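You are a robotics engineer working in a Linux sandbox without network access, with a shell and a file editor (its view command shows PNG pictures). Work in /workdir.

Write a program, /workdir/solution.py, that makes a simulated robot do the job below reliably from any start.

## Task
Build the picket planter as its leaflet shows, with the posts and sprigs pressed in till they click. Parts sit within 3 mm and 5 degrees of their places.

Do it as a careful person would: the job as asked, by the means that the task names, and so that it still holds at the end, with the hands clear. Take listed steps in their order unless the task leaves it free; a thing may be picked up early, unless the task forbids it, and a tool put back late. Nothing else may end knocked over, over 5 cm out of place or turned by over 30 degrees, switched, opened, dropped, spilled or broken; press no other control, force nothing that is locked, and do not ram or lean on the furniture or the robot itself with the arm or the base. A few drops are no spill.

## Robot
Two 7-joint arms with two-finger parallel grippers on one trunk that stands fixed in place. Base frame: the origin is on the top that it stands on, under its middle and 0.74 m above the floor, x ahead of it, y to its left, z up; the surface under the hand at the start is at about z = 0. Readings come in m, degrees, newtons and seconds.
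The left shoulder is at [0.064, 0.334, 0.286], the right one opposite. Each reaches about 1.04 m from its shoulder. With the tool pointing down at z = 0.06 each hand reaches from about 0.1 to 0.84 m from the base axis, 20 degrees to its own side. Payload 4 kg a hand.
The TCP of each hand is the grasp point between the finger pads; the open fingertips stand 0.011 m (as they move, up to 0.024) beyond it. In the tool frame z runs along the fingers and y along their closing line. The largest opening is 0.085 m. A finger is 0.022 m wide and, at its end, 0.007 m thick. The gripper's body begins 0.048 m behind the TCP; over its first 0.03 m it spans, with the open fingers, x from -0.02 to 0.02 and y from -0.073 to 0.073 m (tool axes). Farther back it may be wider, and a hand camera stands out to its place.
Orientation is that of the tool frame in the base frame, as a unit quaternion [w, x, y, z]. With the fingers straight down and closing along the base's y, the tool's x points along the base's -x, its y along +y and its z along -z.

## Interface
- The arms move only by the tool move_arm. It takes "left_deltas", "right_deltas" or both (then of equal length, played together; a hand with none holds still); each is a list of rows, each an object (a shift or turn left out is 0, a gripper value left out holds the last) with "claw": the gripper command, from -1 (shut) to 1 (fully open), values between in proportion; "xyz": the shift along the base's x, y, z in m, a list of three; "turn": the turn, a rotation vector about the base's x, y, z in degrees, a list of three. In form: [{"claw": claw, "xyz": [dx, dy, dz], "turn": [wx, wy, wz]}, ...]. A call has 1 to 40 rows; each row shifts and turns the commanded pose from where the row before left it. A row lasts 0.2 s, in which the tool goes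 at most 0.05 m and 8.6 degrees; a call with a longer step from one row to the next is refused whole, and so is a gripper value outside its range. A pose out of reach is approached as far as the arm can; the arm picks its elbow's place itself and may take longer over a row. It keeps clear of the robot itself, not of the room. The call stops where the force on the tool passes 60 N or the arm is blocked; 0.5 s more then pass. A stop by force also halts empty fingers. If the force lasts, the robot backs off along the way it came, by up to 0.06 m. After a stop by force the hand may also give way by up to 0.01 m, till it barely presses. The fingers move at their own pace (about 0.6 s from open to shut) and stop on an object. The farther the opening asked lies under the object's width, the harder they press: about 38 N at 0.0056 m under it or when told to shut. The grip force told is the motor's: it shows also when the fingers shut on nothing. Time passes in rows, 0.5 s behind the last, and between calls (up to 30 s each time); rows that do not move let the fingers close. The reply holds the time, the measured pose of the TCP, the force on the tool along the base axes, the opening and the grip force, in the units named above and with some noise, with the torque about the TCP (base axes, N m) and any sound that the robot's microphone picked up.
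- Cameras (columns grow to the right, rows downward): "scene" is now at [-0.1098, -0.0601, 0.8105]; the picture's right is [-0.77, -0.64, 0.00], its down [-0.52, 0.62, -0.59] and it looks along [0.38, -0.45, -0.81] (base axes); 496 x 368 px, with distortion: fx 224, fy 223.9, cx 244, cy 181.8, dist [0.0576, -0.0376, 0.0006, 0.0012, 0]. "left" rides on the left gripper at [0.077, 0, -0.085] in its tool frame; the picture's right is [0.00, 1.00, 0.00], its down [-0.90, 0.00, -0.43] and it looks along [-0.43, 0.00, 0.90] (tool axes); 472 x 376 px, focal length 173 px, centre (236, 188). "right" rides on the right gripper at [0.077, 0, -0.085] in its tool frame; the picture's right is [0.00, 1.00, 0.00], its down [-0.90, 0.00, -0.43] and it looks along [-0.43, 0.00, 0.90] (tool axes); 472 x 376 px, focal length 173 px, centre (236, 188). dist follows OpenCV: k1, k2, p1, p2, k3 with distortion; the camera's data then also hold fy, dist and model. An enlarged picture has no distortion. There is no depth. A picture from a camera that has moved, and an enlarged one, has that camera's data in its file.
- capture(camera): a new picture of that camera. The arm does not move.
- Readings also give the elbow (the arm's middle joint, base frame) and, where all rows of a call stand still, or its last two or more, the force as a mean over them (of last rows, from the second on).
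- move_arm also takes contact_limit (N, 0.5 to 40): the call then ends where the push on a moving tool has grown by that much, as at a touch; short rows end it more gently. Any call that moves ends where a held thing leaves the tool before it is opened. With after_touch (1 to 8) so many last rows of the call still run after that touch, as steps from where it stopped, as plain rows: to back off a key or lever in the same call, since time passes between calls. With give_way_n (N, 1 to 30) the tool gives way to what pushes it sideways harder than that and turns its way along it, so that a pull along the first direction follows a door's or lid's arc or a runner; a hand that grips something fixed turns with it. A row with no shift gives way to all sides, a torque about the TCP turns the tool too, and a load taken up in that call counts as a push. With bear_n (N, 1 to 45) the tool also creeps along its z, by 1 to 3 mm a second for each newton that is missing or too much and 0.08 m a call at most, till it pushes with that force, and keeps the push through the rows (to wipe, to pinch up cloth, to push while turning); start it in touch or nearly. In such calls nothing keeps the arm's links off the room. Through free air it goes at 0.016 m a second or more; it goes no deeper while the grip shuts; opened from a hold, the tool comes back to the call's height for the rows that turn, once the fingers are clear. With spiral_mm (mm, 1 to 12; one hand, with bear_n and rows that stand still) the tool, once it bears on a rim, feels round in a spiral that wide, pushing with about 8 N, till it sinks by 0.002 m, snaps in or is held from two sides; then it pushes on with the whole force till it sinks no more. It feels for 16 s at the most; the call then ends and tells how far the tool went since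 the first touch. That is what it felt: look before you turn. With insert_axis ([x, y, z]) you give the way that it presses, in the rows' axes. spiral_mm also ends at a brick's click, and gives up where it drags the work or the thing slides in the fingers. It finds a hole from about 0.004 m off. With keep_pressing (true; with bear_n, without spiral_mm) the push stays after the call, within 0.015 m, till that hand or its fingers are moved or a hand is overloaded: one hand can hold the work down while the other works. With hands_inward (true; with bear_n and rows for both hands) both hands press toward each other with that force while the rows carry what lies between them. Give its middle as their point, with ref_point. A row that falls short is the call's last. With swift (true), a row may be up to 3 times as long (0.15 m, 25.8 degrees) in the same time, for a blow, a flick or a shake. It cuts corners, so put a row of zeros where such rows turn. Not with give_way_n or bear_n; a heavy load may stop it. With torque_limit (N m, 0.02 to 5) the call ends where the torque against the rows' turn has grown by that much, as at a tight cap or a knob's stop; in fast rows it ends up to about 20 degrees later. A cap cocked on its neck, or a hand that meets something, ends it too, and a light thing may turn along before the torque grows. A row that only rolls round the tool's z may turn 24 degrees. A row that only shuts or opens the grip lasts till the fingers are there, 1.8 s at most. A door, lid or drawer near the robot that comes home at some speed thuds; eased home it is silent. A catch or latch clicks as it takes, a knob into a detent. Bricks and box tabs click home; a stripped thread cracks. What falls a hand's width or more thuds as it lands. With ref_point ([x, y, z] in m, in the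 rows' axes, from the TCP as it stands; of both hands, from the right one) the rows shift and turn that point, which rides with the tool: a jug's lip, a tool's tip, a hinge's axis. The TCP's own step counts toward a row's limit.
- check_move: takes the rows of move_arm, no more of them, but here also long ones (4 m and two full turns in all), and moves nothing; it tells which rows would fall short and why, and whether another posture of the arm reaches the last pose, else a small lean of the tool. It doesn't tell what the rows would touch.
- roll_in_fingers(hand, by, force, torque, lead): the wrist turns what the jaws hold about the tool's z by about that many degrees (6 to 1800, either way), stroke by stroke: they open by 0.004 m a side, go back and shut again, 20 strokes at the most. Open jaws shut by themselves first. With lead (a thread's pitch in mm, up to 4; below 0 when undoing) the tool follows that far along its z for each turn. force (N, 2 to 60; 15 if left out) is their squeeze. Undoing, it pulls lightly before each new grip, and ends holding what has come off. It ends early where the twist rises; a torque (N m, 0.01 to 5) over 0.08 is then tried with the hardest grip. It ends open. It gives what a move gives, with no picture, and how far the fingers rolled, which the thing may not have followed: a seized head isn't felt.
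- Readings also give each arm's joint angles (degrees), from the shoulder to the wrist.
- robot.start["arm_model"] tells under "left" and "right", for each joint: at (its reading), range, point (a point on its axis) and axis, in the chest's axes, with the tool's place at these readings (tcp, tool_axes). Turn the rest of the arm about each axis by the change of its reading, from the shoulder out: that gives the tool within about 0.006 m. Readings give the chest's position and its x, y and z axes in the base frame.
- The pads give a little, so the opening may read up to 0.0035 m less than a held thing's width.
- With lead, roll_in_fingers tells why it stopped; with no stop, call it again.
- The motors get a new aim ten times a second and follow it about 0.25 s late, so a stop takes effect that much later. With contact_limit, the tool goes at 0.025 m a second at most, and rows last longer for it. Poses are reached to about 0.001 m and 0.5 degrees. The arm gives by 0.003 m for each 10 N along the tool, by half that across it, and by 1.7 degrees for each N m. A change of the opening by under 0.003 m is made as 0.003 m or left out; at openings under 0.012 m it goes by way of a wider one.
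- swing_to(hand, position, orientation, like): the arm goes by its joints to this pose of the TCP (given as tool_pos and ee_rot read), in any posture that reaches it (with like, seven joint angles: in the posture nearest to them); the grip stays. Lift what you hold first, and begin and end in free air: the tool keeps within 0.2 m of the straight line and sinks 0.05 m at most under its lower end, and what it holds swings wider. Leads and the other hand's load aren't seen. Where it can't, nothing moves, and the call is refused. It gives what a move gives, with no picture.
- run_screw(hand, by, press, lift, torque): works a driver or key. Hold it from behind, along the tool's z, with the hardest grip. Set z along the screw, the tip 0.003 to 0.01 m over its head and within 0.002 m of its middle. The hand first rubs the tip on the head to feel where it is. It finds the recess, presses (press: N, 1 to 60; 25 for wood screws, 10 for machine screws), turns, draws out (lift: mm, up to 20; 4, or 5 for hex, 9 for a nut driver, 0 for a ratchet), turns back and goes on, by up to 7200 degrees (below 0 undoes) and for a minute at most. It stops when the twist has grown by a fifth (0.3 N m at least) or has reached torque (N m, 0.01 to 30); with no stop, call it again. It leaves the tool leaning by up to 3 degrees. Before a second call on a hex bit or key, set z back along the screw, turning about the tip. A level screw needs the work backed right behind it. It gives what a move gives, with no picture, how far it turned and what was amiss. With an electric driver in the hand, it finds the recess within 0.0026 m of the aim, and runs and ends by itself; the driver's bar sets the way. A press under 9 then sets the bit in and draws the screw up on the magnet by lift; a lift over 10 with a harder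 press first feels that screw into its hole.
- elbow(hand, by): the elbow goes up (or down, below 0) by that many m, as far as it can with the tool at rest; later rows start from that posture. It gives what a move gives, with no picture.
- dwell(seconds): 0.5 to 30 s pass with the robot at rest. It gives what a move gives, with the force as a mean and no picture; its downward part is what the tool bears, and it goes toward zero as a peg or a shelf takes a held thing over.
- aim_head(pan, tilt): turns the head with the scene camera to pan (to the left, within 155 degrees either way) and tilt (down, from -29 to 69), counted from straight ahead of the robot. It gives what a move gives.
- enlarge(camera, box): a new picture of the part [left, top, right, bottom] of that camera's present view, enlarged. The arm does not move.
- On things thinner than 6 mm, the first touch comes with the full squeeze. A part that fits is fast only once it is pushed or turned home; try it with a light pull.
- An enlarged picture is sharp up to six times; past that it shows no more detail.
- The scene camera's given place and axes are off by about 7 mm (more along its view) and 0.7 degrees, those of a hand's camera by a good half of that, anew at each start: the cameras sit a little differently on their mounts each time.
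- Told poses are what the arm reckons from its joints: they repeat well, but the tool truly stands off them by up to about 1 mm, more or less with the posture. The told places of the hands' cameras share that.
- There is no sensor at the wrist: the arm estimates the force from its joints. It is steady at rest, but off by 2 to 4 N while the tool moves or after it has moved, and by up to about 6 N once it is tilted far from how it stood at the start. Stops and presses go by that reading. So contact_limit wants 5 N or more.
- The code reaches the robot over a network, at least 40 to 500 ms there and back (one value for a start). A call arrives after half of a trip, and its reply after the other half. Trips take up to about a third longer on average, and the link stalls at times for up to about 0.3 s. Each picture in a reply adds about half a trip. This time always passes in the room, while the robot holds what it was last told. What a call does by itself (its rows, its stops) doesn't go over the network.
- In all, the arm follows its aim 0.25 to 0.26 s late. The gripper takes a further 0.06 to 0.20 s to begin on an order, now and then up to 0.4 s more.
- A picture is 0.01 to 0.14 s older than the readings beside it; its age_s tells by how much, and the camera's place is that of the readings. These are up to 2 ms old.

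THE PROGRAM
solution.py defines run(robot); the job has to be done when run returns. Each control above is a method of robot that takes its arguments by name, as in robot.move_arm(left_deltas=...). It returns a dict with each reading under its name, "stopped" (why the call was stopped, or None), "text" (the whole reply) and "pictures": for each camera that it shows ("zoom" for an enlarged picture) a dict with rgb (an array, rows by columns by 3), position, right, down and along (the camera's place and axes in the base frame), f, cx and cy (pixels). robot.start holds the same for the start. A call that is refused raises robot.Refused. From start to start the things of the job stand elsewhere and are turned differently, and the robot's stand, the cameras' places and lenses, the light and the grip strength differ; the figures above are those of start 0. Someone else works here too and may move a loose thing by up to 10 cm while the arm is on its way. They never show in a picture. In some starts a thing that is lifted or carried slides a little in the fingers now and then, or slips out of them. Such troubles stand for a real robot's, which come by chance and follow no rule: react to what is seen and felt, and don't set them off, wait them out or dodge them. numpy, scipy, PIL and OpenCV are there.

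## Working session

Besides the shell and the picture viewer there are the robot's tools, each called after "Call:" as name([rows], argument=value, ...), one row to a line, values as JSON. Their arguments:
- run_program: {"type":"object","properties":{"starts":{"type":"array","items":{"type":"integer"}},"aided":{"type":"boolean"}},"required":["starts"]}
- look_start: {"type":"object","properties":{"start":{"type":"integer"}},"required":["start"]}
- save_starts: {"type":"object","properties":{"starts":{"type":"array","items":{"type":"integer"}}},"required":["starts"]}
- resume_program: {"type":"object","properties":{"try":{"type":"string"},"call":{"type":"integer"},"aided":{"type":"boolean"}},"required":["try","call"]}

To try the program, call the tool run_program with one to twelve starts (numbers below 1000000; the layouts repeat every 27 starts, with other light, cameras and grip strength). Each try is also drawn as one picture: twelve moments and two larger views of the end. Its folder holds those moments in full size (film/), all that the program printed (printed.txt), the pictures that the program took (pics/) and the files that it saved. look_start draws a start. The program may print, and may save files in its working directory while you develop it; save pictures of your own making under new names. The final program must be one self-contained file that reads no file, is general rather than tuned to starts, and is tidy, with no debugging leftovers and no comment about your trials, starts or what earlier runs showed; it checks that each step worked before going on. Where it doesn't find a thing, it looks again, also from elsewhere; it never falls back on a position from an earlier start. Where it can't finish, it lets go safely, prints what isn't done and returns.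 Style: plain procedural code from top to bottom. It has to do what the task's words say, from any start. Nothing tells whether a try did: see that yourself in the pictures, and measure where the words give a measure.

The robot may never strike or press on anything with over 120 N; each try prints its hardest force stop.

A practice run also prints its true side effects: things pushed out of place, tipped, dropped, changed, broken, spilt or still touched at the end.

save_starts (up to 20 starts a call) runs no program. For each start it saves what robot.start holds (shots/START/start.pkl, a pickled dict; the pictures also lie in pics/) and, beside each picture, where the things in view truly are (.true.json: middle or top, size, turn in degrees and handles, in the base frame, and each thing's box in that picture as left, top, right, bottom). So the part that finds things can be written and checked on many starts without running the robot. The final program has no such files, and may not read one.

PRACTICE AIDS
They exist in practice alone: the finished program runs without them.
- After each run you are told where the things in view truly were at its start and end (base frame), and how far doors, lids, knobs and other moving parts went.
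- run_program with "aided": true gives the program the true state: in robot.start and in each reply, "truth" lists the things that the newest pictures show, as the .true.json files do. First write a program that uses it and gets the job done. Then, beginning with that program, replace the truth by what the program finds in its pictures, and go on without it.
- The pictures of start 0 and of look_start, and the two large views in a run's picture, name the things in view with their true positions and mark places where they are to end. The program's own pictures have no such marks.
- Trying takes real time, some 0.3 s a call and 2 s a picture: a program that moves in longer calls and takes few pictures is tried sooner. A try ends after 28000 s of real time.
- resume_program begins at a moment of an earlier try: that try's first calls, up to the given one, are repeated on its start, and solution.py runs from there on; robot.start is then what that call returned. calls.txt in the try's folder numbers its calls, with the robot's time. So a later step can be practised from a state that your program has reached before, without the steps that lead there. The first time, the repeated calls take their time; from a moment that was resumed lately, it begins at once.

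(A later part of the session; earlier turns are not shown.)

```bash
cd /workdir && ls && wc -l parts/*.py && cat build.sh && cat ed.py && cat parts/00_head.py parts/10_kin.py parts/20_clear.py
```

```text
__pycache__
build.sh
ed.py
exp
fk0.py
lay.py
lib.py
mont.py
ortho0.py
parts
pics
runs
shapes_p.py
sheet.py
shots
show.py
solution.py
start0
t_b2.py
t_b3.py
t_base.py
t_bell.py
t_cal.py
t_col.py
t_dim.py
t_dim2.py
t_dim3.py
t_find.py
t_grip.py
t_kin.py
t_none.py
t_peg.py
t_peg2.py
t_plan.py
t_rack.py
t_ref.py
t_room.py
t_seq.py
t_shape.py
t_sprig.py
v
    78 parts/00_head.py
    83 parts/10_kin.py
   210 parts/20_clear.py
   143 parts/30_move.py
   172 parts/40_cam.py
    86 parts/42_colour.py
   207 parts/44_fit.py
   158 parts/46_shapes.py
    70 parts/50_room.py
   251 parts/52_find.py
   113 parts/54_survey.py
   317 parts/60_plan.py
    59 parts/70_hold.py
   113 parts/72_take.py
   107 parts/74_set.py
    69 parts/80_main.py
  2236 total
#!/bin/bash
# usage: build.sh [experiment file]
cd /workdir
cat parts/*.py > lib.py
if [ -n "$1" ]; then cat lib.py "$@" > solution.py; else cp lib.py solution.py; fi
python3 -m py_compile solution.py
import glob
def find(name):
    for p in sorted(glob.glob('/workdir/parts/*.py')):
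        s = open(p).read(); a = s.find('\ndef %s(' % name)
        if a >= 0:
            b = s.find('\n\n\n', a + 1); b = len(s.rstrip('\n')) if b < 0 else b
            return p, s, a + 1, b
    raise KeyError(name)
def put(name, text):
    p, s, a, b = find(name); open(p, 'w').write(s[:a] + text.strip('\n') + s[b:])
def drop(name):
    p, s, a, b = find(name); open(p, 'w').write(s[:a] + s[b + 3:])
def after(name, text):
    p, s, a, b = find(name); open(p, 'w').write(s[:b] + '\n\n\n' + text.strip('\n') + s[b:])
def sub(old, new):
    hits = [p for p in sorted(glob.glob('/workdir/parts/*.py')) if old in open(p).read()]
    assert len(hits) == 1 and open(hits[0]).read().count(old) == 1, (old, hits)
    s = open(hits[0]).read(); open(hits[0], 'w').write(s.replace(old, new))
"""Builds the picket planter: four posts, four fence panels, then seven sprigs."""
import itertools

import cv2
import numpy as np
from scipy import ndimage
from scipy.optimize import least_squares
from scipy.spatial import ConvexHull
from scipy.spatial.distance import cdist
from scipy.spatial.transform import Rotation

HANDS = ("left", "right")
OTHER = {"left": "right", "right": "left"}
X, Y, Z = np.eye(3)
DOWN = np.diag([-1.0, 1.0, -1.0])


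class Trouble(Exception):
    """A step did not work; the message says what was seen or felt."""


# ---------------------------------------------------------------- poses (4 x 4 matrices)

def unit(v):
    v = np.asarray(v, float)
    return v / np.maximum(np.linalg.norm(v, axis=-1, keepdims=True), 1e-12)


def pose(place=(0, 0, 0), rot=np.eye(3)):
    out = np.eye(4)
    out[:3, :3], out[:3, 3] = rot, place
    return out


def turn(axis, degrees):
    return Rotation.from_rotvec(np.multiply(axis, degrees), degrees=True).as_matrix()


def turned(axis, degrees):
    return pose(rot=turn(axis, degrees))


def inverse(frame):
    return pose(-frame[:3, :3].T @ frame[:3, 3], frame[:3, :3].T)


def carry(frame, points):
    return np.asarray(points, float) @ frame[:3, :3].T + frame[:3, 3]


def shifted(frame, by):
    return pose(frame[:3, 3] + by, frame[:3, :3])


def nudged(frame, step):
    """The frame, shifted (m) and turned (rad) about its own axes."""
    return frame @ pose(step[:3], Rotation.from_rotvec(step[3:]).as_matrix())


def rotation_between(rot_from, rot_to):
    return Rotation.from_matrix(rot_to @ rot_from.T).as_rotvec(degrees=True)


def axes_along(z, x_hint):
    z = unit(z)
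    if np.linalg.norm(np.cross(z, x_hint)) < 1e-3:
        x_hint = np.roll(x_hint, 1)
    y = unit(np.cross(z, x_hint))
    return np.column_stack([np.cross(y, z), y, z])


def heading(vector):
    return np.degrees(np.arctan2(vector[1], vector[0]))


def angle_between(a, b):
    return np.degrees(np.arccos(np.clip(unit(a) @ unit(b), -1, 1)))


# ---------------------------------------------------------------- arm kinematics

def read_arm(model, chest):
    """The arm's model, brought to the posture with all joints at zero."""
    arm = {"points": np.array(model["point"]) + chest, "axes": unit(model["axis"]),
           "tool": pose(np.array(model["tcp"]) + chest, Rotation.from_matrix(np.array(model["tool_axes"]).T).as_matrix()),
           "low": np.array(model["range"])[:, 0], "high": np.array(model["range"])[:, 1]}
    tool, points, axes = forward(arm, -np.array([model["at"]]))
    arm.update(tool=tool[0], points=points[0], axes=axes[0])
    return arm


def forward(arm, joints):
    """Tool poses, joint points and joint axes for rows of joint angles."""
    angles = np.radians(joints)
    count = len(angles)
    rot, shift = np.tile(np.eye(3), (count, 1, 1)), np.zeros((count, 3))
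    points, axes = np.empty((count, 7, 3)), np.empty((count, 7, 3))
    sine, versine = np.sin(angles), 1 - np.cos(angles)
    for j, (point, (x, y, z)) in enumerate(zip(arm["points"], arm["axes"])):
        points[:, j], axes[:, j] = rot @ point + shift, rot @ arm["axes"][j]
        cross = np.array([[0, -z, y], [z, 0, -x], [-y, x, 0]])
        rot = rot @ (np.eye(3) + sine[:, j, None, None] * cross + versine[:, j, None, None] * (cross @ cross))
        shift = points[:, j] - rot @ point
    tool = np.tile(np.eye(4), (count, 1, 1))
    tool[:, :3, :3], tool[:, :3, 3] = rot @ arm["tool"][:3, :3], rot @ arm["tool"][:3, 3] + shift
    return tool, points, axes


def settle(arm, joints, targets, rounds=4):
    """The nearest joint angles that give the target poses, and which rows got there."""
    joints = np.array(joints, float)
    for k in range(rounds + 1):
        tool, points, axes = forward(arm, joints)
        twist = 0.5 * np.cross(tool[:, :3, :3], targets[..., :3, :3], axisa=-2, axisb=-2).sum(-2)
        error = np.hstack([targets[..., :3, 3] - tool[:, :3, 3], 0.3 * twist])
        if k == rounds:
            return joints, np.linalg.norm(error, axis=1) < 4e-4
        slopes = np.concatenate([np.cross(axes, tool[:, None, :3, 3] - points), 0.3 * axes], axis=2)
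        weights = np.linalg.solve(slopes.transpose(0, 2, 1) @ slopes + 1e-5 * np.eye(6), error[..., None])
        joints += np.clip(np.degrees(slopes @ weights)[..., 0], -15, 15)


def spin_matrices(axis, angles):
    return Rotation.from_rotvec(np.outer(angles, axis)).as_matrix()


def postures(arm, target, swivels=24):
    """Joint angles that reach a pose: the elbow all round its circle, with both shoulder and wrist flips."""
    points = arm["points"]
    shoulder = np.array([points[0, 0], points[0, 1], points[1, 2]])
    upper, fore = points[3, 2] - points[1, 2], points[5, 2] - points[3, 2]
    span = target[:3, 3] - (arm["tool"][2, 3] - points[5, 2]) * target[:3, 2] - shoulder
    length = np.linalg.norm(span)
    if not upper - fore + 0.1 < length < upper + fore - 0.001:
        return np.empty((0, 7))
    along = (upper ** 2 - fore ** 2 + length ** 2) / (2 * length)
    frame = axes_along(span, Z)
    around = np.arange(swivels) * 2 * np.pi / swivels
    ring = np.sqrt(upper ** 2 - along ** 2) * np.column_stack([np.cos(around), np.sin(around)])
    elbow = np.column_stack([ring, np.full(swivels, along)]) @ frame.T
    q1, q2 = np.arctan2(elbow[:, 1], elbow[:, 0]), np.arccos(np.clip(elbow[:, 2] / upper, -1, 1))
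    rot = spin_matrices(Z, q1) @ spin_matrices(Y, q2)
    forearm = np.einsum("nji,nj->ni", rot, span - elbow)
    q3, q4 = np.arctan2(forearm[:, 1], forearm[:, 0]), np.arccos(np.clip(forearm[:, 2] / fore, -1, 1))
    rot = rot @ spin_matrices(Z, q3) @ spin_matrices(Y, q4)
    wrist = rot.transpose(0, 2, 1) @ target[:3, :3] @ arm["tool"][:3, :3].T
    q5, q6 = np.arctan2(wrist[:, 1, 2], wrist[:, 0, 2]), np.arccos(np.clip(wrist[:, 2, 2], -1, 1))
    q7 = np.arctan2(wrist[:, 2, 1], -wrist[:, 2, 0])
    joints = np.degrees(np.column_stack([q1, q2, q3, q4, q5, q6, q7]))
    joints = np.vstack([joints, joints * [1, 1, 1, 1, 1, -1, 1] + [0, 0, 0, 0, 180, 0, 180]])
    joints = np.vstack([joints, joints * [1, -1, 1, 1, 1, 1, 1] + [180, 0, 180, 0, 0, 0, 0]])
    joints = (joints * np.sign(arm["axes"].sum(1)) + 180) % 360 - 180
    joints = joints[joint_room(arm, joints) > 0]
    joints, reached = settle(arm, joints, target)
    return joints[reached & (joint_room(arm, joints) > 0)]


def joint_room(arm, joints):
    """Degrees left to the nearest joint limit."""
    return np.minimum(joints - arm["low"], arm["high"] - joints).min(-1)


# ---------------------------------------------------------------- keeping clear
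# A solid is (frame, half sizes, radius): a box with rounded edges. The robot is a set of balls (x, y, z, radius).

LINK_BALLS = [(1, 3, share, 0.06) for share in (0.22, 0.38, 0.54, 0.7, 0.85)] + [(3, 5, 0, 0.072)] \
    + [(3, 5, share, 0.054) for share in (0.2, 0.4, 0.6, 0.8)] + [(3, 5, 1, 0.062)]
UPPER_ARM = 5
WRIST_BALLS = np.array([[0, 0, -0.255, 0.052], [0, 0, -0.21, 0.044], [0, 0, -0.17, 0.043], [0, 0, -0.135, 0.043],
                        [0, 0, -0.1, 0.043], [0.055, 0.025, -0.153, 0.028], [0.055, -0.025, -0.153, 0.028],
                        [0.077, 0, -0.098, 0.024], [-0.04, 0, -0.103, 0.032]])
JOINT_LEVERS = np.array([0.7, 0.8, 0.45, 0.6, 0.3, 0.4, 0.1])
FULL_OPENING = 0.085


def box(frame, half, radius=0.0):
    return frame, np.array(half, float), radius


def slab(low, high):
    return box(pose(np.add(low, high) / 2), np.subtract(high, low) / 2)


def rod(start, end, radius):
    span = np.subtract(end, start)
    return box(pose(np.add(start, end) / 2, axes_along(span + 1e-9, X)), (0, 0, np.linalg.norm(span) / 2), radius)


def placed_solids(frame, solids):
    return [(frame @ own, half, radius) for own, half, radius in solids]


def gaps(balls, solids, horizon=0.05):
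    """Distance from each ball to the nearest solid, up to the horizon; below zero where they overlap."""
    flat = balls.reshape(-1, 4)
    nearest = np.full(len(flat), horizon)
    if len(solids) and len(flat):
        frames, halves, radii = (np.array(values) for values in zip(*solids))
        reach = np.linalg.norm(halves, axis=1) + radii + horizon
        i, k = np.nonzero(cdist(flat[:, :3], frames[:, :3, 3]) < reach + flat[:, 3:])
        beyond = np.abs(np.einsum("ni,nij->nj", flat[i, :3] - frames[k, :3, 3], frames[k, :3, :3])) - halves[k]
        outside = np.maximum(beyond, 0)
        inside = np.minimum(np.maximum(np.maximum(beyond[:, 0], beyond[:, 1]), beyond[:, 2]), 0)
        np.minimum.at(nearest, i, np.sqrt(np.einsum("ni,ni->n", outside, outside)) + inside - radii[k] - flat[i, 3])
    return nearest.reshape(balls.shape[:-1])


def ball_row(start, end, radius, count):
    return np.column_stack([np.linspace(start, end, count), np.full(count, radius)])


def fingertip(opening):
    """How far the fingertips stand beyond the TCP."""
    return 0.0245 - 0.0135 * (opening / FULL_OPENING) ** 2.3


def finger_balls(opening):
    """The fingers and their linkage, in the tool frame."""
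    half, tip = opening / 2, fingertip(opening)
    balls = [(x, half + 0.0035, tip - 0.0035, 0.0036) for x in (-0.0076, 0, 0.0076)]
    balls += [(x, half + 0.0065, tip - z, 0.0068) for x in (-0.0046, 0.0046) for z in (0.012, 0.02, 0.028, 0.036)]
    pivot, palm = np.array([half + 0.008, tip - 0.043]), np.array([0.013, -0.075])
    balls += [(x, *(pivot + share * (palm - pivot)), 0.008) for x in (-0.011, 0, 0.011) for share in (0, 0.2, 0.4)]
    joint, knuckle = np.array([half + 0.026, tip - 0.051]), np.array([0.056 + 0.2 * half, -0.066 - 0.5 * half])
    balls += [(x, *(joint + share * (knuckle - joint)), 0.009) for x in (-0.006, 0.006) for share in (0, 0.33, 0.67, 1)]
    balls += [(0, 0.015, -0.068, 0.023)]
    return np.vstack([balls, np.multiply(balls, [1, -1, 1, 1])])


def rough_finger_balls(opening):
    half = opening / 2
    return np.array([(0, side * y, z, r) for side in (-1, 1) for y, z, r in
                     ((half + 0.004, 0.006, 0.02), (half + 0.016, -0.025, 0.026), (0.042, -0.065, 0.032))])


def place_balls(frames, balls):
    """Balls given in a frame, for one frame or a stack of them."""
    places = balls[:, :3] @ np.swapaxes(frames[..., :3, :3], -1, -2) + frames[..., None, :3, 3]
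    return np.concatenate([places, np.broadcast_to(balls[:, 3:], places.shape[:-1] + (1,))], -1)


def arm_balls(arm, joints, tool_balls):
    tool, points, _ = forward(arm, joints)
    links = np.stack([np.column_stack([points[:, a] + share * (points[:, b] - points[:, a]), np.full(len(tool), r)])
                      for a, b, share, r in LINK_BALLS], 1)
    return np.concatenate([links, place_balls(tool, np.vstack([WRIST_BALLS, tool_balls]))], 1)


def column(arm):
    x, y, z = arm["points"][0, 0], arm["points"][0, 1], arm["points"][1, 2]
    return [rod((x, y, 0), (x, y, z - 0.07), 0.05), rod((x, y, z - 0.03), (x, y, z), 0.068)]


def arm_gaps(arm, joints, tool_balls, solids):
    """For each posture, the arm's least distance to the solids and to itself."""
    balls = arm_balls(arm, joints, tool_balls)
    upper, hand = balls[:, :UPPER_ARM - 1], balls[:, len(LINK_BALLS):]
    own = np.linalg.norm(upper[:, :, None, :3] - hand[:, None, :, :3], axis=-1) - upper[:, :, None, 3] - hand[:, None, :, 3]
    return np.min([gaps(balls, solids).min(1), gaps(balls[:, UPPER_ARM:], column(arm)).min(1), own.min((1, 2))], 0)


def arm_solids(arm, joints, tool_balls):
    """An arm at rest, as an obstacle."""
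    balls = arm_balls(arm, np.array([joints]), tool_balls)[0]
    links = [rod(balls[0, :3], balls[UPPER_ARM, :3], 0.06), rod(balls[UPPER_ARM, :3], balls[len(LINK_BALLS) - 1, :3], 0.054)]
    rest = np.vstack([balls[UPPER_ARM], balls[len(LINK_BALLS) - 1:]])
    return column(arm) + links + [box(pose(b[:3]), (0, 0, 0), b[3]) for b in rest]


def joint_line(start, end, spacing=0.025):
    count = int(np.radians(np.abs(end - start)) @ JOINT_LEVERS / spacing) + 2
    return np.linspace(start, end, count)


def find_way(arm, start, goal, tool_balls, solids, rng, wanted=0.025):
    """Postures that lead from start to goal in clear, straight joint moves; None if no way is found."""
    ends = np.array([start, goal])
    end_gaps = np.minimum(arm_gaps(arm, ends, tool_balls, solids) - 0.003, wanted)

    def passable(joints):
        away = np.radians(np.abs(joints[:, None] - ends)) @ JOINT_LEVERS
        return arm_gaps(arm, joints, tool_balls, solids) >= np.minimum(end_gaps + 0.06 * away, wanted).min(1)

    def free(a, b):
        line = joint_line(a, b)
        return passable(line[2::5]).all() and passable(line).all() if len(line) > 12 else passable(line).all()

    def reach_out(tree, target):
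        nodes = np.array([node for node, _ in tree])
        near = int(np.argmin(np.abs(nodes - target) @ JOINT_LEVERS))
        line = joint_line(nodes[near], target)[:70]
        blocked = np.flatnonzero(~passable(line))
        last = len(line) - 1 if len(blocked) == 0 else blocked[0] - 2
        if last < 1:
            return False
        tree.append((line[last], near))
        return np.allclose(line[last], target)

    def branch(tree):
        way, index = [], len(tree) - 1
        while index is not None:
            way.append(tree[index][0])
            index = tree[index][1]
        return way

    if free(start, goal):
        return [goal]
    trees = [[(start, None)], [(goal, None)]]
    for attempt in range(700):
        grown, other = trees[attempt % 2], trees[1 - attempt % 2]
        spread = 12 + 0.15 * attempt
        target = start + rng.uniform(0, 1, 7) * (goal - start) + rng.normal(0, spread, 7)
        size = len(grown)
        reach_out(grown, np.clip(target, arm["low"] + 8, arm["high"] - 8))
        if len(grown) == size:
            continue
        while True:
            size = len(other)
            if reach_out(other, grown[-1][0]):
                return shorten(branch(trees[0])[::-1] + branch(trees[1])[1:], free, rng)[1:]
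            if len(other) == size:
                break
    return None


def shorten(way, free, rng):
    for _ in range(12):
        if len(way) > 2:
            k = int(rng.integers(1, len(way) - 1))
            middle = (way[k - 1] + way[k + 1]) / 2
            if free(way[k - 1], way[k + 1]):
                del way[k]
            elif free(way[k - 1], (way[k] + middle) / 2) and free((way[k] + middle) / 2, way[k + 1]):
                way[k] = (way[k] + middle) / 2
    return way


def roomy_posture(arm, near, spread, tool_balls, solids, rng):
    """A posture with much room round it, about `spread` degrees from the given one."""
    joints = np.clip(near + rng.normal(0, spread, (40, 7)), arm["low"] + 12, arm["high"] - 12)
    return joints[arm_gaps(arm, joints, tool_balls, solids).argmax()]


def tool_line(start, end, spacing=0.02, degrees=5):
    """Tool poses on the straight way from start to end, without the start."""
    shift, spin = end[:3, 3] - start[:3, 3], rotation_between(start[:3, :3], end[:3, :3])
    count = max(1, int(np.ceil(np.linalg.norm(shift) / spacing)), int(np.ceil(np.linalg.norm(spin) / degrees)))
    return [pose(start[:3, 3] + shift * k / count, turn(spin, k / count) @ start[:3, :3]) for k in range(1, count + 1)]


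def rate_postures(arm, poses, solids, tool_balls=np.empty((0, 4))):
    """Postures at the first pose from which the tool can go straight through the others, best first.

    Gives the postures and their merits: 1 where there is ample room to joint limits and obstacles all the way."""
    joints = postures(arm, poses[0])
    first, merit = joints, np.ones(len(joints))
    for target in [poses[0]] + [p for a, b in zip(poses, poses[1:]) for p in tool_line(a, b, 0.045, 12)]:
        if len(joints) == 0:
            break
        before = joints
        joints, reached = settle(arm, joints, target, 3)
        bent = np.minimum((joints[:, 3] - 10) / 15, (arm["high"][3] - joints[:, 3] - 1) / 6)
        limits = np.minimum(joints - arm["low"], arm["high"] - joints)[:, [0, 1, 2, 4, 5, 6]].min(1)
        merit = np.min([merit, bent, (limits - 3) / 12, arm_gaps(arm, joints, tool_balls, solids) / 0.03], 0)
        keep = reached & (merit > 0) & (np.abs(joints - before).max(1) < 30)
        first, joints, merit = first[keep], joints[keep], merit[keep]
    elbows = forward(arm, first)[1][:, 3, 2]
    merit = merit - 0.6 * (0.71 - elbows)
    order = np.argsort(-merit)
    return first[order], merit[order]
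```

```bash
cd /workdir && cat parts/30_move.py parts/40_cam.py parts/42_colour.py parts/44_fit.py
```

```text
# ---------------------------------------------------------------- moving

def command(job, control, **arguments):
    """Calls one of the robot's controls and keeps its readings."""
    reply = getattr(job["robot"], control)(**arguments)
    job["readings"].update({key: value for key, value in reply.items() if key.startswith(HANDS)})
    job["clicked"] |= "snap" in str(reply.get("heard"))
    if "left the tool" in str(reply.get("stopped")) and holding_hand(job):
        command(job, "dwell", seconds=1.5)
        raise Trouble("the part has left the fingers")
    return reply


def tool_pose(job, hand):
    w, x, y, z = job["readings"][hand + "_ee_rot"]
    return pose(job["readings"][hand + "_tool_pos"], Rotation.from_quat([x, y, z, w]).as_matrix())


def joint_angles(job, hand):
    return np.array(job["readings"][hand + "_joint angles"], float)


def opening(job, hand):
    return job["readings"][hand + "_opening"]


def force(job, hand):
    return np.array(job["readings"][hand + "_contact_force"])


def carried_balls(job, hand):
    """The fingers and what they hold, roughly, in the tool frame."""
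    balls = rough_finger_balls(opening(job, hand))
    held = job["held"][hand]
    return balls if held is None else np.vstack([balls, place_balls(held["grip"], MODELS[held["kind"]]["balls"])])


def other_arm(job, hand):
    other = OTHER[hand]
    return arm_solids(job["arms"][other], joint_angles(job, other), carried_balls(job, other))


def swing_once(job, hand, joints):
    target = forward(job["arms"][hand], joints[None])[0][0]
    x, y, z, w = Rotation.from_matrix(target[:3, :3]).as_quat().tolist()
    reply = command(job, "swing_to", hand=hand, position=target[:3, 3].tolist(), orientation=[w, x, y, z], like=joints.tolist())
    job["aim"][hand] = tool_pose(job, hand) if reply["stopped"] else target
    if reply["stopped"]:
        raise Trouble(f"the {hand} arm was stopped on its way: {reply['stopped']}")


def keeps_near_line(arm, start, end):
    places = forward(arm, np.linspace(start, end, 11))[0][:, :3, 3]
    stray = np.linalg.norm(places - np.linspace(places[0], places[-1], 11), axis=1).max()
    return stray < 0.12 and places[:, 2].min() > min(places[0, 2], places[-1, 2]) - 0.03


def swing_straight(job, hand, goal, splits=4):
    """A straight joint move, in as many pieces as the robot needs to accept it."""
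    arm, start = job["arms"][hand], joint_angles(job, hand)
    if splits == 0 or keeps_near_line(arm, start, goal):
        try:
            swing_once(job, hand, goal)
            return
        except job["robot"].Refused:
            if splits == 0 or np.abs(goal - start).max() < 10:
                raise
    swing_straight(job, hand, (start + goal) / 2, splits - 1)
    swing_straight(job, hand, goal, splits - 1)


def swing(job, hand, goals):
    """Takes the arm, on a clear way, to the first of these postures that it can get to."""
    arm, solids = job["arms"][hand], obstacles(job) + other_arm(job, hand)
    for detour in (0, 15, 30, 45):
        for goal in goals:
            start, balls = joint_angles(job, hand), carried_balls(job, hand)
            stops = [start, goal]
            if detour:
                stops.insert(1, roomy_posture(arm, (start + goal) / 2, detour, balls, solids, job["rng"]))
            ways = [find_way(arm, a, b, balls, solids, job["rng"]) for a, b in zip(stops, stops[1:])]
            if any(way is None for way in ways):
                continue
            try:
                for corner in itertools.chain(*ways):
                    swing_straight(job, hand, corner)
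                return
            except job["robot"].Refused:
                continue
    raise Trouble(f"the {hand} arm found no clear way")


def ranked_postures(job, hand, poses, solids=None):
    """Postures for going through the poses, the best and nearest first."""
    if solids is None:
        solids = obstacles(job) + other_arm(job, hand)
    joints, merit = rate_postures(job["arms"][hand], poses, solids)
    order = np.argsort(np.abs(joints - joint_angles(job, hand)).sum(1) / 1500 - merit)
    return joints[order], merit[order]


def go_to(job, hand, poses, solids=None):
    """Swings to the first pose, in a posture that suits the poses after it."""
    joints, _ = ranked_postures(job, hand, poses, solids)
    swing(job, hand, joints[:5])


def glide(job, hand, target, step=0.03, **options):
    """Moves the tool straight to a pose. job["aim"] follows the pose that the arm is told to hold."""
    start = job["aim"][hand]
    shift, spin = target[:3, 3] - start[:3, 3], rotation_between(start[:3, :3], target[:3, :3])
    count = min(40, len(tool_line(start, target, step, 6)))
    reply = command(job, "move_arm", **{hand + "_deltas": [{"xyz": (shift / count).tolist(), "turn": (spin / count).tolist()}] * count}, **options)
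    tool = tool_pose(job, hand)
    if reply["stopped"]:
        share = np.clip((tool[:3, 3] - start[:3, 3]) @ shift / max(shift @ shift, 1e-9), 0, 1)
        target = pose(start[:3, 3] + share * shift, turn(spin, share) @ start[:3, :3])
    short_by = np.linalg.norm(tool[:3, 3] - target[:3, 3]) - 0.0004 * np.linalg.norm(force(job, hand))
    job["aim"][hand] = tool if short_by > 0.004 else target
    return reply


def travel(job, hand, target, step=0.03, **options):
    """Glides through free air, and checks that the tool got there."""
    reply = glide(job, hand, target, step, **options)
    if reply["stopped"] or job["aim"][hand] is not target:
        raise Trouble(f"the {hand} hand did not get through: {reply['stopped'] or 'out of reach'}")


def creep(job, hand, target):
    """A short move, reckoned from where the tool is measured to be; it makes up for the joints' friction."""
    job["aim"][hand] = tool_pose(job, hand)
    travel(job, hand, target)


def claw_for(width):
    return float(np.clip(2 * width / FULL_OPENING - 1, -1, 1))


def set_fingers(job, hand, width):
    return command(job, "move_arm", **{hand + "_deltas": [{"claw": claw_for(width)}]})


# ---------------------------------------------------------------- cameras
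# A view is a picture with its camera: "frame" (x right, y down, z along; in the base frame), f, cx, cy and rgb.

PICTURE = np.array([472, 376])
HAND_F = 172.7
CAMERA_MOUNT = pose((0.077, 0, -0.085), turn(Y, -25.5) @ np.column_stack([Y, -X, Z]))


def camera_frame(job, hand, tool):
    return tool @ CAMERA_MOUNT @ job["mount_error"][hand]


def make_view(job, camera, picture):
    rot = Rotation.from_matrix(np.column_stack([picture["right"], picture["down"], picture["along"]])).as_matrix()
    told = pose(picture["position"], rot)
    rgb, f, cx, cy = picture["rgb"], picture["f"], picture["cx"], picture["cy"]
    if "dist" in picture:
        lens, plain = (np.array([[f, 0, cx], [0, fy, cy], [0, 0, 1]]) for fy in (picture["fy"], f))
        rgb = cv2.undistort(rgb, lens, np.array(picture["dist"]), None, plain)
    view = {"camera": camera, "told": told, "frame": told @ job["mount_error"][camera], "rgb": rgb, "f": f, "cx": cx, "cy": cy}
    view["free_range"] = free_range(view, robot_balls(job))
    return view


def robot_balls(job):
    """The whole robot, for what it hides."""
    balls = [ball_row((0, 0, 0.06), (-0.14, 0, 0.78), 0.026, 30), ball_row((-0.06, 0, 0.035), (0.065, 0, 0.035), 0.04, 6)]
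    for hand, arm in job["arms"].items():
        foot = arm["points"][0] * [1, 1, 0]
        balls += [ball_row(foot, foot + arm["points"][1, 2] * Z, 0.05, 12),
                  arm_balls(arm, joint_angles(job, hand)[None], finger_balls(opening(job, hand)) + [0, 0, 0, 0.001])[0]]
    return np.vstack(balls)


def free_range(view, balls):
    """For every fourth pixel, how far the camera sees before one of the balls is in the way."""
    height, width = view["rgb"].shape[:2]
    rays = sight(view, np.dstack(np.meshgrid(np.arange(0, width, 4), np.arange(0, height, 4))) + 1.5)
    centres = balls[:, :3] - view["frame"][:3, 3]
    along = rays @ centres.T
    chord = balls[:, 3] ** 2 - (centres ** 2).sum(1) + along ** 2
    entry = along - np.sqrt(np.maximum(chord, 0))
    return np.where((chord > 0) & (entry > 0.012), entry, 9).min(-1).astype(np.float32)


def project(view, points):
    local = (np.asarray(points) - view["frame"][:3, 3]) @ view["frame"][:3, :3]
    return view["f"] * local[..., :2] / np.maximum(local[..., 2:], 1e-3) + [view["cx"], view["cy"]]


def sight(view, pixels):
    """Unit directions from the camera through the pixels."""
    flat = (np.asarray(pixels, float) - [view["cx"], view["cy"]]) / view["f"]
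    return unit(np.concatenate([flat, np.ones(flat.shape[:-1] + (1,))], -1) @ view["frame"][:3, :3].T)


def in_picture(view, pixels, border=3):
    height, width = view["rgb"].shape[:2]
    return (np.abs(pixels[..., 0] - width / 2) < width / 2 - border - 1) & (np.abs(pixels[..., 1] - height / 2) < height / 2 - border - 1)


def lookup(view, points):
    """The rows and columns of the points in a view, and which of them are in the picture and not behind the robot."""
    pixels = project(view, points)
    inside = in_picture(view, pixels, 1)
    columns, rows = np.moveaxis(np.where(inside[..., None], pixels + 0.5, 0).astype(int), -1, 0)
    away = points - view["frame"][:3, 3]
    return rows, columns, inside & (np.einsum("...i,...i", away, away) < view["free_range"][rows // 4, columns // 4] ** 2)


def at_height(view, pixels, height):
    rays, eye = sight(view, pixels), view["frame"][:3, 3]
    return eye + rays * ((height - eye[2]) / np.minimum(rays[..., 2], -1e-3))[..., None]


def enlarged(job, camera, low, high):
    bounds = [int(v) for v in (*np.floor(low), *np.ceil(high))]
    return make_view(job, camera, command(job, "enlarge", camera=camera, box=bounds)["pictures"]["zoom"])


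def close_up(job, hand, points, border=0.012):
    """An enlarged picture from a hand's camera that holds these points."""
    wide = {"frame": camera_frame(job, hand, tool_pose(job, hand)), "f": HAND_F, "cx": PICTURE[0] / 2, "cy": PICTURE[1] / 2}
    pixels = np.clip(project(wide, points), 0, PICTURE)
    pad = HAND_F * border / np.linalg.norm(np.mean(points, 0) - wide["frame"][:3, 3])
    size = PICTURE * np.clip(((np.ptp(pixels, axis=0) + 2 * pad) / PICTURE).max(), 1 / 6, 0.99)
    low = np.clip((pixels.min(0) + pixels.max(0) - size) / 2, 0, PICTURE - size)
    return enlarged(job, hand, low, low + size)


def sample(image, pixels, outside=0):
    """Values of an image at (sub)pixel places."""
    flat = np.clip(np.asarray(pixels, np.float32).reshape(-1, 2), -9, 9999)
    grid = np.zeros((len(flat) // 1000 + 1, 1000, 2), np.float32)
    grid.reshape(-1, 2)[:len(flat)] = flat
    values = cv2.remap(image, grid, None, cv2.INTER_LINEAR, borderValue=(outside,) * 4)
    return values.reshape(-1, *image.shape[2:])[:len(flat)].reshape(*np.shape(pixels)[:-1], *image.shape[2:])


def tints(rgb, blur=0.8):
    """Red over green, green over blue (both as logarithms) and brightness."""
    red, green, blue = np.moveaxis(np.log(cv2.GaussianBlur(rgb.astype(np.float32), (0, 0), blur) + 6), -1, 0)
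    return red - green, green - blue, (red + green + blue) / 3


def aiming_tool(job, hand, eye, target, top, row=-16):
    """The tool pose that puts the hand's camera at eye, with the target that many degrees from the picture's middle."""
    camera = pose(eye, axes_along(target - eye, top) @ np.column_stack([Y, -X, Z]) @ turn(X, row))
    return camera @ inverse(camera_frame(job, hand, np.eye(4)))


def in_plain_sight(eye, points, solids):
    """Whether no solid lies between the eye and each of the points."""
    points = np.atleast_2d(points)
    path = eye + np.linspace(0.12, 0.93, 22)[:, None, None] * (points - eye)
    return gaps(np.concatenate([path, np.zeros(path.shape[:-1] + (1,))], -1), solids, 0.001).min(0) > 0


def outlooks(job, hand, points, distance, unlike=(), slant=0, toward=(), avoid=()):
    """Postures from which the hand's camera sees the points, best first.

    The view is wanted at about `slant` degrees from the vertical, or else from one of the directions `toward`,
    well apart from the views in `unlike`, and with the arm clear of the further solids in `avoid`."""
    arm, target = job["arms"][hand], np.mean(points, 0)
    blinds = other_arm(job, hand) + column(arm) + POLE
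    solids = obstacles(job) + other_arm(job, hand) + list(avoid)
    own_balls = np.vstack([WRIST_BALLS, carried_balls(job, hand)])
    choices = []
    for tilt, around in [(0, 0)] + [(t, a + t) for t in (13, 26, 39, 52, 65) for a in range(0, 360, 45 if t < 20 else 30)]:
        way = turn(Z, around) @ turn(Y, tilt) @ Z
        if any(angle_between(way, view["frame"][:3, 3] - target) < 22 for view in unlike):
            continue
        amiss = min((angle_between(way, wish) for wish in toward), default=abs(tilt - slant))
        if amiss > 50:
            continue
        for stretch in (1, 1.25, 1.6):
            eye = target + stretch * distance * way
            hidden = 1 - in_plain_sight(eye, points, blinds).mean()
            for top in range(0, 360, 45):
                choices.append((amiss / 45 + 0.8 * (stretch - 1) + 4 * hidden, eye, turn(Z, top) @ X))
    tools = np.array([aiming_tool(job, hand, eye, target, top) for _, eye, top in choices])
    costs = np.array([cost for cost, _, _ in choices])
    now = tool_pose(job, hand)
    costs += np.degrees(Rotation.from_matrix(tools[:, :3, :3] @ now[:3, :3].T).magnitude()) / 600
    for view in unlike:
        if view["camera"] == hand:
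            costs += 0.5 * np.maximum(0, tools[:, :3, 1] @ view["frame"][:3, 0]) ** 2
    clear = gaps(place_balls(tools, own_balls), solids + column(arm)).min(1) > 0.02
    found = []
    for k in np.flatnonzero(clear)[np.argsort(costs[clear])]:
        if len(found) >= 4 and costs[k] - 0.9 > sorted(cost for cost, _ in found)[0] or len(found) >= 25:
            break
        joints, merit = ranked_postures(job, hand, [tools[k]], solids)
        for q, worth in zip(joints[:2], merit):
            links = arm_solids(arm, q, np.empty((0, 4)))[2:4]
            hidden = 1 - in_plain_sight(choices[k][1], points, links).mean()
            found.append((costs[k] - worth + 4 * hidden + np.abs(q - joint_angles(job, hand)).sum() / 1500, q))
    return sorted(found, key=lambda choice: choice[0])


def look_at(job, hand, points, distance, **wishes):
    """Brings a hand's camera to where it sees the points, and takes an enlarged picture of them."""
    swing(job, hand, [joints for _, joints in outlooks(job, hand, points, distance, **wishes)[:5]])
    return close_up(job, hand, points)


def patch(centre, radius, height=0.0):
    """Points that outline a round patch, for aiming a camera."""
    ring = [np.add(centre, radius * turn(Z, a) @ X) for a in range(0, 360, 45)]
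    return np.array(ring + [np.add(centre, height * Z), np.subtract(centre, height * Z)])



# ---------------------------------------------------------------- finding things by colour
# Samples are rows of x, y, z (in a thing's own frame), colour and weight.
< truncated lines 320-330 >
..., how much each pixel is like it. The table's wood tells the camera's colour cast."""
    if "colours" not in view:
        red, green, bright = tints(view["rgb"], 0.7)
        wood = is_wood(view["rgb"])
        if wood.mean() > 0.1:
            red = red - np.clip(np.median(red[wood]) - WOOD_TINT[0], -0.1, 0.1)
            green = green - np.clip(np.median(green[wood]) - WOOD_TINT[1], -0.1, 0.1)
        stem = ramp(red, 0.13, 0.06) * ramp(red, -0.16, -0.1) * ramp(green, 0.1, 0.19)
        white = ramp(np.abs(red + 0.01), 0.12, 0.08) * ramp(np.abs(green), 0.22, 0.14) * ramp(bright, 3.7, 4.1)
        view["colours"] = np.float32([
            ramp(green - red, 0.6, 0.9) * ramp(red, -0.12, -0.22),
            ramp(red, 0.36, 0.48) * ramp(red + green, 0.9, 1.2),
            white,
            stem,
            ramp(red, -0.08, -0.13) * ramp(green, 0.03, 0.1) * ramp(green - red, 0.9, 0.65),
            ramp(red, 0.06, 0.13) * ramp(red, 0.48, 0.38) * ramp(green, 0.06, 0.16),
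            1 - stem,
            1 - white,
            ramp(cv2.GaussianBlur(bright, (0, 0), 7) - bright, 0.3, 0.7)])
    return view["colours"]


def colour_votes(views, points, colours):
    """How well the points show their colours, as a mean over the views that see them; 0.3 where none does."""
    total, count = 0.09, 0.3
    for view in views:
        rows, columns, seen = lookup(view, points)
        total, count = total + seen * colour_masks(view)[colours, rows, columns], count + seen
    return total / count


def samples_of(colour, weight, points):
    return np.column_stack([points, np.full(len(points), colour), np.full(len(points), weight / len(points))])


def colour_scores(views, frames, samples):
    points = samples[:, :3] @ np.swapaxes(frames[..., :3, :3], -1, -2) + frames[..., None, :3, 3]
    return colour_votes(views, points, samples[:, 3].astype(int)) @ samples[:, 4] / samples[:, 4].sum()


def varied(basis, frame, steps):
    """The frame, moved by rows of shifts (m) and turns (rad) in the basis's axes."""
    moves = np.tile(np.eye(4), (len(steps), 1, 1))
    moves[:, :3, 3], moves[:, :3, :3] = steps[:, :3], Rotation.from_rotvec(steps[:, 3:]).as_matrix()
    return basis @ moves @ inverse(basis) @ frame


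def in_steps(spread):
    """Three shifts (mm) and three turns (degrees) as metres and radians."""
    return np.maximum(np.multiply(spread, [1e-3] * 3 + [np.pi / 180] * 3), 1e-6)


def climb(score, frame, spread, pivot=(0, 0, 0), tries=250):
    """The frame with the best score near the given one, by ever finer random trials, and that score."""
    rng = np.random.default_rng(2)
    for shrink in (1, 0.7, 0.45, 0.3, 0.2, 0.12):
        steps = np.vstack([np.zeros(6), rng.uniform(-1, 1, (tries, 6)) * in_steps(spread) * shrink])
        frames = varied(frame @ pose(pivot), frame, steps)
        scores = score(frames)
        frame = frames[scores.argmax()]
    return frame, scores.max()


def peaks(grid, values, least, apart, count):
    """The places of the highest values on a grid, at some distance from each other."""
    places, values = grid[values > least], values[values > least]
    found = []
    while len(values) and len(found) < count:
        found.append(places[values.argmax()])
        far = np.linalg.norm(places - found[-1], axis=1) > apart
        places, values = places[far], values[far]
    return found

# ---------------------------------------------------------------- fitting shapes to pictures
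# A shape has convex "pieces" (plane equations), sharp "edges" (points with their directions) and "turned" profiles.

DIRECTIONS = 8
GOOD_FIT = 0.33


def planes_of(corners):
    equations = ConvexHull(corners).equations
    return equations[np.unique(equations.round(6), axis=0, return_index=True)[1]]


def corners_of(low, high):
    return np.array(list(itertools.product(*zip(low, high))))


def line_points(start, end, spacing=0.001):
    count = max(1, int(np.linalg.norm(np.subtract(end, start)) / spacing))
    shares = (np.arange(count)[:, None] + 0.5) / count
    return np.hstack([start + shares * np.subtract(end, start), np.tile(unit(np.subtract(end, start)), (count, 1))])


def circle_points(centre, radius, count=24):
    angles = np.arange(count) * 2 * np.pi / count
    out = np.column_stack([np.cos(angles), np.sin(angles), 0 * angles])
    return np.hstack([centre + radius * out, np.cross(Z, out)])


def depth_in(points, pieces):
    """How deep the points lie in the nearest piece; below zero outside all of them."""
    return np.max([-(points @ planes[:, :3].T + planes[:, 3]).max(-1) for planes in pieces], 0)


def faceted_shape(corner_sets, marks=()):
    """A shape made of convex pieces, with the creases of their union and any further marks as its edges."""
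    pieces, edges = [planes_of(corners) for corners in corner_sets], []
    for corners, planes in zip(corner_sets, pieces):
        on_plane = np.abs(corners @ planes[:, :3].T + planes[:, 3]) < 1e-6
        for a, b in itertools.combinations(range(len(corners)), 2):
            if (on_plane[a] & on_plane[b]).sum() >= 2:
                edges.append(line_points(corners[a], corners[b]))
    edges = np.vstack(edges)
    across = unit(np.cross(edges[:, 3:], [0.31, 0.53, 0.79]))
    angles = np.arange(16)[:, None, None] * np.pi / 8
    around = edges[:, :3] + 2e-4 * (np.cos(angles) * across + np.sin(angles) * np.cross(edges[:, 3:], across))
    filled = (depth_in(around, pieces) > -1e-7).sum(0)
    return {"pieces": pieces, "edges": np.vstack([edges[(filled != 8) & (filled < 16)], *marks]), "turned": []}


def limb_points(profile, eye):
    """Where a turned surface (rows of radius and height) ends against its background, as seen from the eye."""
    angles = np.arange(72)[:, None] * np.pi / 36
    slope = unit(np.gradient(profile, axis=0))
    flat = np.ones_like(angles)
    points = np.stack([profile[:, 0] * np.cos(angles), profile[:, 0] * np.sin(angles), profile[:, 1] * flat], -1)
    normals = np.stack([slope[:, 1] * np.cos(angles), slope[:, 1] * np.sin(angles), -slope[:, 0] * flat], -1)
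    skin = np.concatenate([points, normals, ((points - eye) * normals).sum(-1, keepdims=True)], -1)
    limbs = []
    for a, b in ((skin, np.roll(skin, 1, 0)), (skin[:, 1:], skin[:, :-1])):
        crossing = a[..., 6] * b[..., 6] < 0
        a, b = a[crossing], b[crossing]
        limbs.append(a + (b - a) * (a[:, 6] / (a[:, 6] - b[:, 6]))[:, None])
    limbs = np.vstack(limbs)
    return np.hstack([limbs[:, :3], unit(np.cross(limbs[:, 3:6], limbs[:, :3] - eye))])


def hidden_by(points, eye, pieces):
    """Whether any of the convex pieces lies between the points and the eye."""
    hidden = np.zeros(len(points), bool)
    for planes in pieces:
        height, rate = points @ planes[:, :3].T + planes[:, 3] + 1e-4, (eye - points) @ planes[:, :3].T
        crossing = -height / np.where(np.abs(rate) < 1e-12, 1e-12, rate)
        enter, leave = np.where(rate < 0, crossing, 0).max(1), np.where(rate >= 0, crossing, 1).min(1)
        hidden |= np.maximum(enter, 0) < np.minimum(leave, 1)
    return hidden


def placed_pieces(frame, pieces):
    return [planes @ inverse(frame) for planes in pieces]


def visible_edges(shape, frame, view, hiders=(), spacing=4):
    """The shape's edge points (in its own frame) that the view shows, thinned out evenly."""
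    eye = carry(inverse(frame), view["frame"][:3, 3])
    edges = np.vstack([shape["edges"]] + [limb_points(profile, eye) for profile in shape["turned"]])
    edges = edges[np.abs((unit(edges[:, :3] - eye) * edges[:, 3:]).sum(1)) < 0.985]
    edges = edges[lookup(view, carry(frame, edges[:, :3]))[2]]
    edges = edges[~hidden_by(edges[:, :3], eye, shape["pieces"])]
    edges = edges[~hidden_by(carry(frame, edges[:, :3]), view["frame"][:3, 3], list(hiders) + view.get("hiders", []))]
    pixels, normals = edge_pixels(view, frame, edges)
    cells = np.column_stack([pixels // spacing, direction_bins(normals) // 2])
    return edges[np.unique(cells, axis=0, return_index=True)[1]]


def edge_pixels(view, frames, edges):
    """Pixel places and normals of edge points, for one frame or a stack of them."""
    seen = inverse(view["frame"]) @ frames
    rot = np.swapaxes(seen[..., :3, :3], -1, -2)
    points, ways = edges[:, :3] @ rot + seen[..., None, :3, 3], edges[:, 3:] @ rot
    flat = points[..., :2] / np.maximum(points[..., 2:], 1e-3)
    along = unit(ways[..., :2] - flat * ways[..., 2:])
    return view["f"] * flat + [view["cx"], view["cy"]], along[..., ::-1] * [1, -1]


def direction_bins(normals):
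    return np.round(np.arctan2(normals[..., 1], normals[..., 0]) * DIRECTIONS / np.pi).astype(int) % DIRECTIONS


def find_edges(view):
    """Adds to a view its colour slopes and, for each direction, the distance to the nearest edge that runs so."""
    if "slopes" in view:
        return
    image = cv2.GaussianBlur(np.sqrt(view["rgb"].astype(np.float32) + 8) * 20, (0, 0), 1.0)
    gx, gy = cv2.Sobel(image, -1, 1, 0, scale=1 / 8), cv2.Sobel(image, -1, 0, 1, scale=1 / 8)
    tensor = cv2.GaussianBlur(np.dstack([(gx * gx).mean(2), (gx * gy).mean(2), (gy * gy).mean(2)]), (0, 0), 0.6)
    xx, xy, yy = np.moveaxis(tensor, -1, 0)
    strength, angle = np.sqrt(np.hypot(xx - yy, 2 * xy)), 0.5 * np.arctan2(2 * xy, xx - yy)
    pixels = np.dstack(np.meshgrid(np.arange(image.shape[1]), np.arange(image.shape[0])))
    normals = np.dstack([np.cos(angle), np.sin(angle)])
    view["faint"] = max(1.6, 3.0 * float(np.median(strength)))
    crest = strength > np.maximum(np.maximum(sample(strength, pixels + normals), sample(strength, pixels - normals)), view["faint"])
    view["slopes"], view["edge_distance"] = (gx, gy), np.stack([
        cv2.distanceTransform(np.uint8(~(crest & (np.abs(np.sin(angle - k * np.pi / DIRECTIONS)) < 0.3))), cv2.DIST_L2, 3)
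        for k in range(DIRECTIONS)])


def edge_scores(view, frames, edges, slack):
    """For each frame, how many of the edge points lie within about `slack` (m) of a like edge in the picture."""
    pixels, normals = edge_pixels(view, frames, edges)
    inside = in_picture(view, pixels, 0)
    columns, rows = np.moveaxis(np.where(inside[..., None], pixels + 0.5, 0).astype(int), -1, 0)
    distance = view["edge_distance"][direction_bins(normals), rows, columns]
    depth = np.linalg.norm(carry(frames[0], edges[:, :3].mean(0)) - view["frame"][:3, 3])
    return np.where(inside, np.exp(-0.5 * (distance / max(0.9, slack * view["f"] / depth)) ** 2), 0.2).sum(-1)


def match_edges(view, frame, edges, reach):
    """Looks across each edge for its like in the picture: gives the pixels, the normals and which were found."""
    pixels, normals = edge_pixels(view, frame, edges)
    steps = np.arange(-np.ceil(reach) - 1, np.ceil(reach) + 2)
    spots = pixels[:, None, None] + steps[:, None, None] * normals[:, None, None] \
        + np.array([-1.5, 0, 1.5])[:, None] * (normals[:, ::-1] * [1, -1])[:, None, None]
    gx, gy = (sample(slope, spots).mean(2) for slope in view["slopes"])
    across = np.sqrt(((gx * normals[:, :1, None] + gy * normals[:, 1:, None]) ** 2).mean(-1))
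    total = np.sqrt((gx ** 2 + gy ** 2).mean(-1))
    before, here, after = across[:, :-2], across[:, 1:-1], across[:, 2:]
    crest = (here > before) & (here >= after) & (here > 0.8 * view["faint"]) & (here > 0.88 * total[:, 1:-1])
    offsets = steps[1:-1] + 0.5 * (before - after) / np.minimum(before + after - 2 * here, -1e-6)
    worth = crest * np.sqrt(np.minimum(here, 12)) * np.exp(-(np.where(crest, offsets, 0) / reach) ** 2)
    best = np.arange(len(edges)), worth.argmax(1)
    found = worth[best] > 0
    return pixels + np.where(found, offsets[best], 0)[:, None] * normals, normals, found


def polish(shape, frame, views, spread, basis, step, hiders):
    """Pulls the shape's edges onto the pictures' edges; gives the step from the frame and the share of edges that fit."""
    for reach in (4, 3, 2, 1.5, 1.5):
        frames = varied(basis, frame, step + np.vstack([np.zeros(6), 1e-5 * np.eye(6)]))
        if reach in (4, 2):
            edge_sets = [visible_edges(shape, frames[0], view, hiders) for view in views]
        rows, misses, total = [np.empty((0, 6))], [np.empty(0)], sum(len(edges) for edges in edge_sets)
        for view, edges in zip(views, edge_sets):
            if len(edges):
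                targets, normals, found = match_edges(view, frames[0], edges, reach)
                miss = ((edge_pixels(view, frames, edges)[0] - targets) * normals).sum(-1)[:, found]
                rows.append((miss[1:] - miss[0]).T / 1e-5)
                misses.append(miss[0])
        rows, misses = np.vstack(rows) * spread, np.concatenate(misses)
        change = np.zeros(6)
        for _ in range(4):
            weighted = rows.T * (0.15 / (1 + ((misses + rows @ change) / (0.3 * reach)) ** 2))
            change = -np.linalg.solve(weighted @ rows + 3 * np.eye(6), weighted @ misses + 3 * step / spread)
        step = step + change * spread
    return step, (np.abs(misses + rows @ change) < 1.0).sum() / max(total, 30)


def fit_shape(shape, frame, views, spread, basis=None, hiders=(), tries=1500):
    """The pose near `frame` at which the shape best fits the views, and the share of its edges that fit there.

    `spread` bounds the search: three shifts (mm) and three turns (degrees) in the basis, by default the frame itself."""
    basis = frame if basis is None else basis
    spread = in_steps(spread)
    rng = np.random.default_rng(1)
    for view in views:
        find_edges(view)
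    seen = [(view, visible_edges(shape, frame, view, hiders, 7)) for view in views]
    seen = [(view, edges[rng.permutation(len(edges))[:160]]) for view, edges in seen if len(edges)]
    if not seen:
        return frame, 0.0
    points = carry(inverse(basis) @ frame, np.vstack([edges[:, :3] for _, edges in seen]))
    scale = spread * [1, 1, 1, *(np.linalg.norm(np.cross(axis, points), axis=1).mean() for axis in (X, Y, Z))]
    slack = max(scale.max() / 6, 0.0006)
    steps = np.vstack([np.zeros(6), rng.uniform(-1, 1, (tries, 6)) * spread])
    for shrink, kept in ((1, 40), (0.6, 20), (0.35, 10), (0.2, 4)):
        frames = varied(basis, frame, steps)
        order = np.argsort(-sum(edge_scores(view, frames, edges, slack * shrink) for view, edges in seen))
        best = []
        for k in order[:30 * kept]:
            if len(best) < kept and all(np.abs((steps[k] - other) / spread * scale).max() > max(slack * shrink, 0.001) for other in best):
                best.append(steps[k])
        jitter = np.minimum(slack * shrink / scale, 0.4) * spread
        steps = np.vstack([best, np.repeat(best, 700 // len(best), 0) + rng.normal(size=(700 // len(best) * len(best), 6)) * jitter])
        steps = np.clip(steps, -1.2 * spread, 1.2 * spread)
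    step, share = max((polish(shape, frame, views, spread, basis, step, hiders) for step in best), key=lambda fit: fit[1])
    return varied(basis, frame, step[None])[0], share
```

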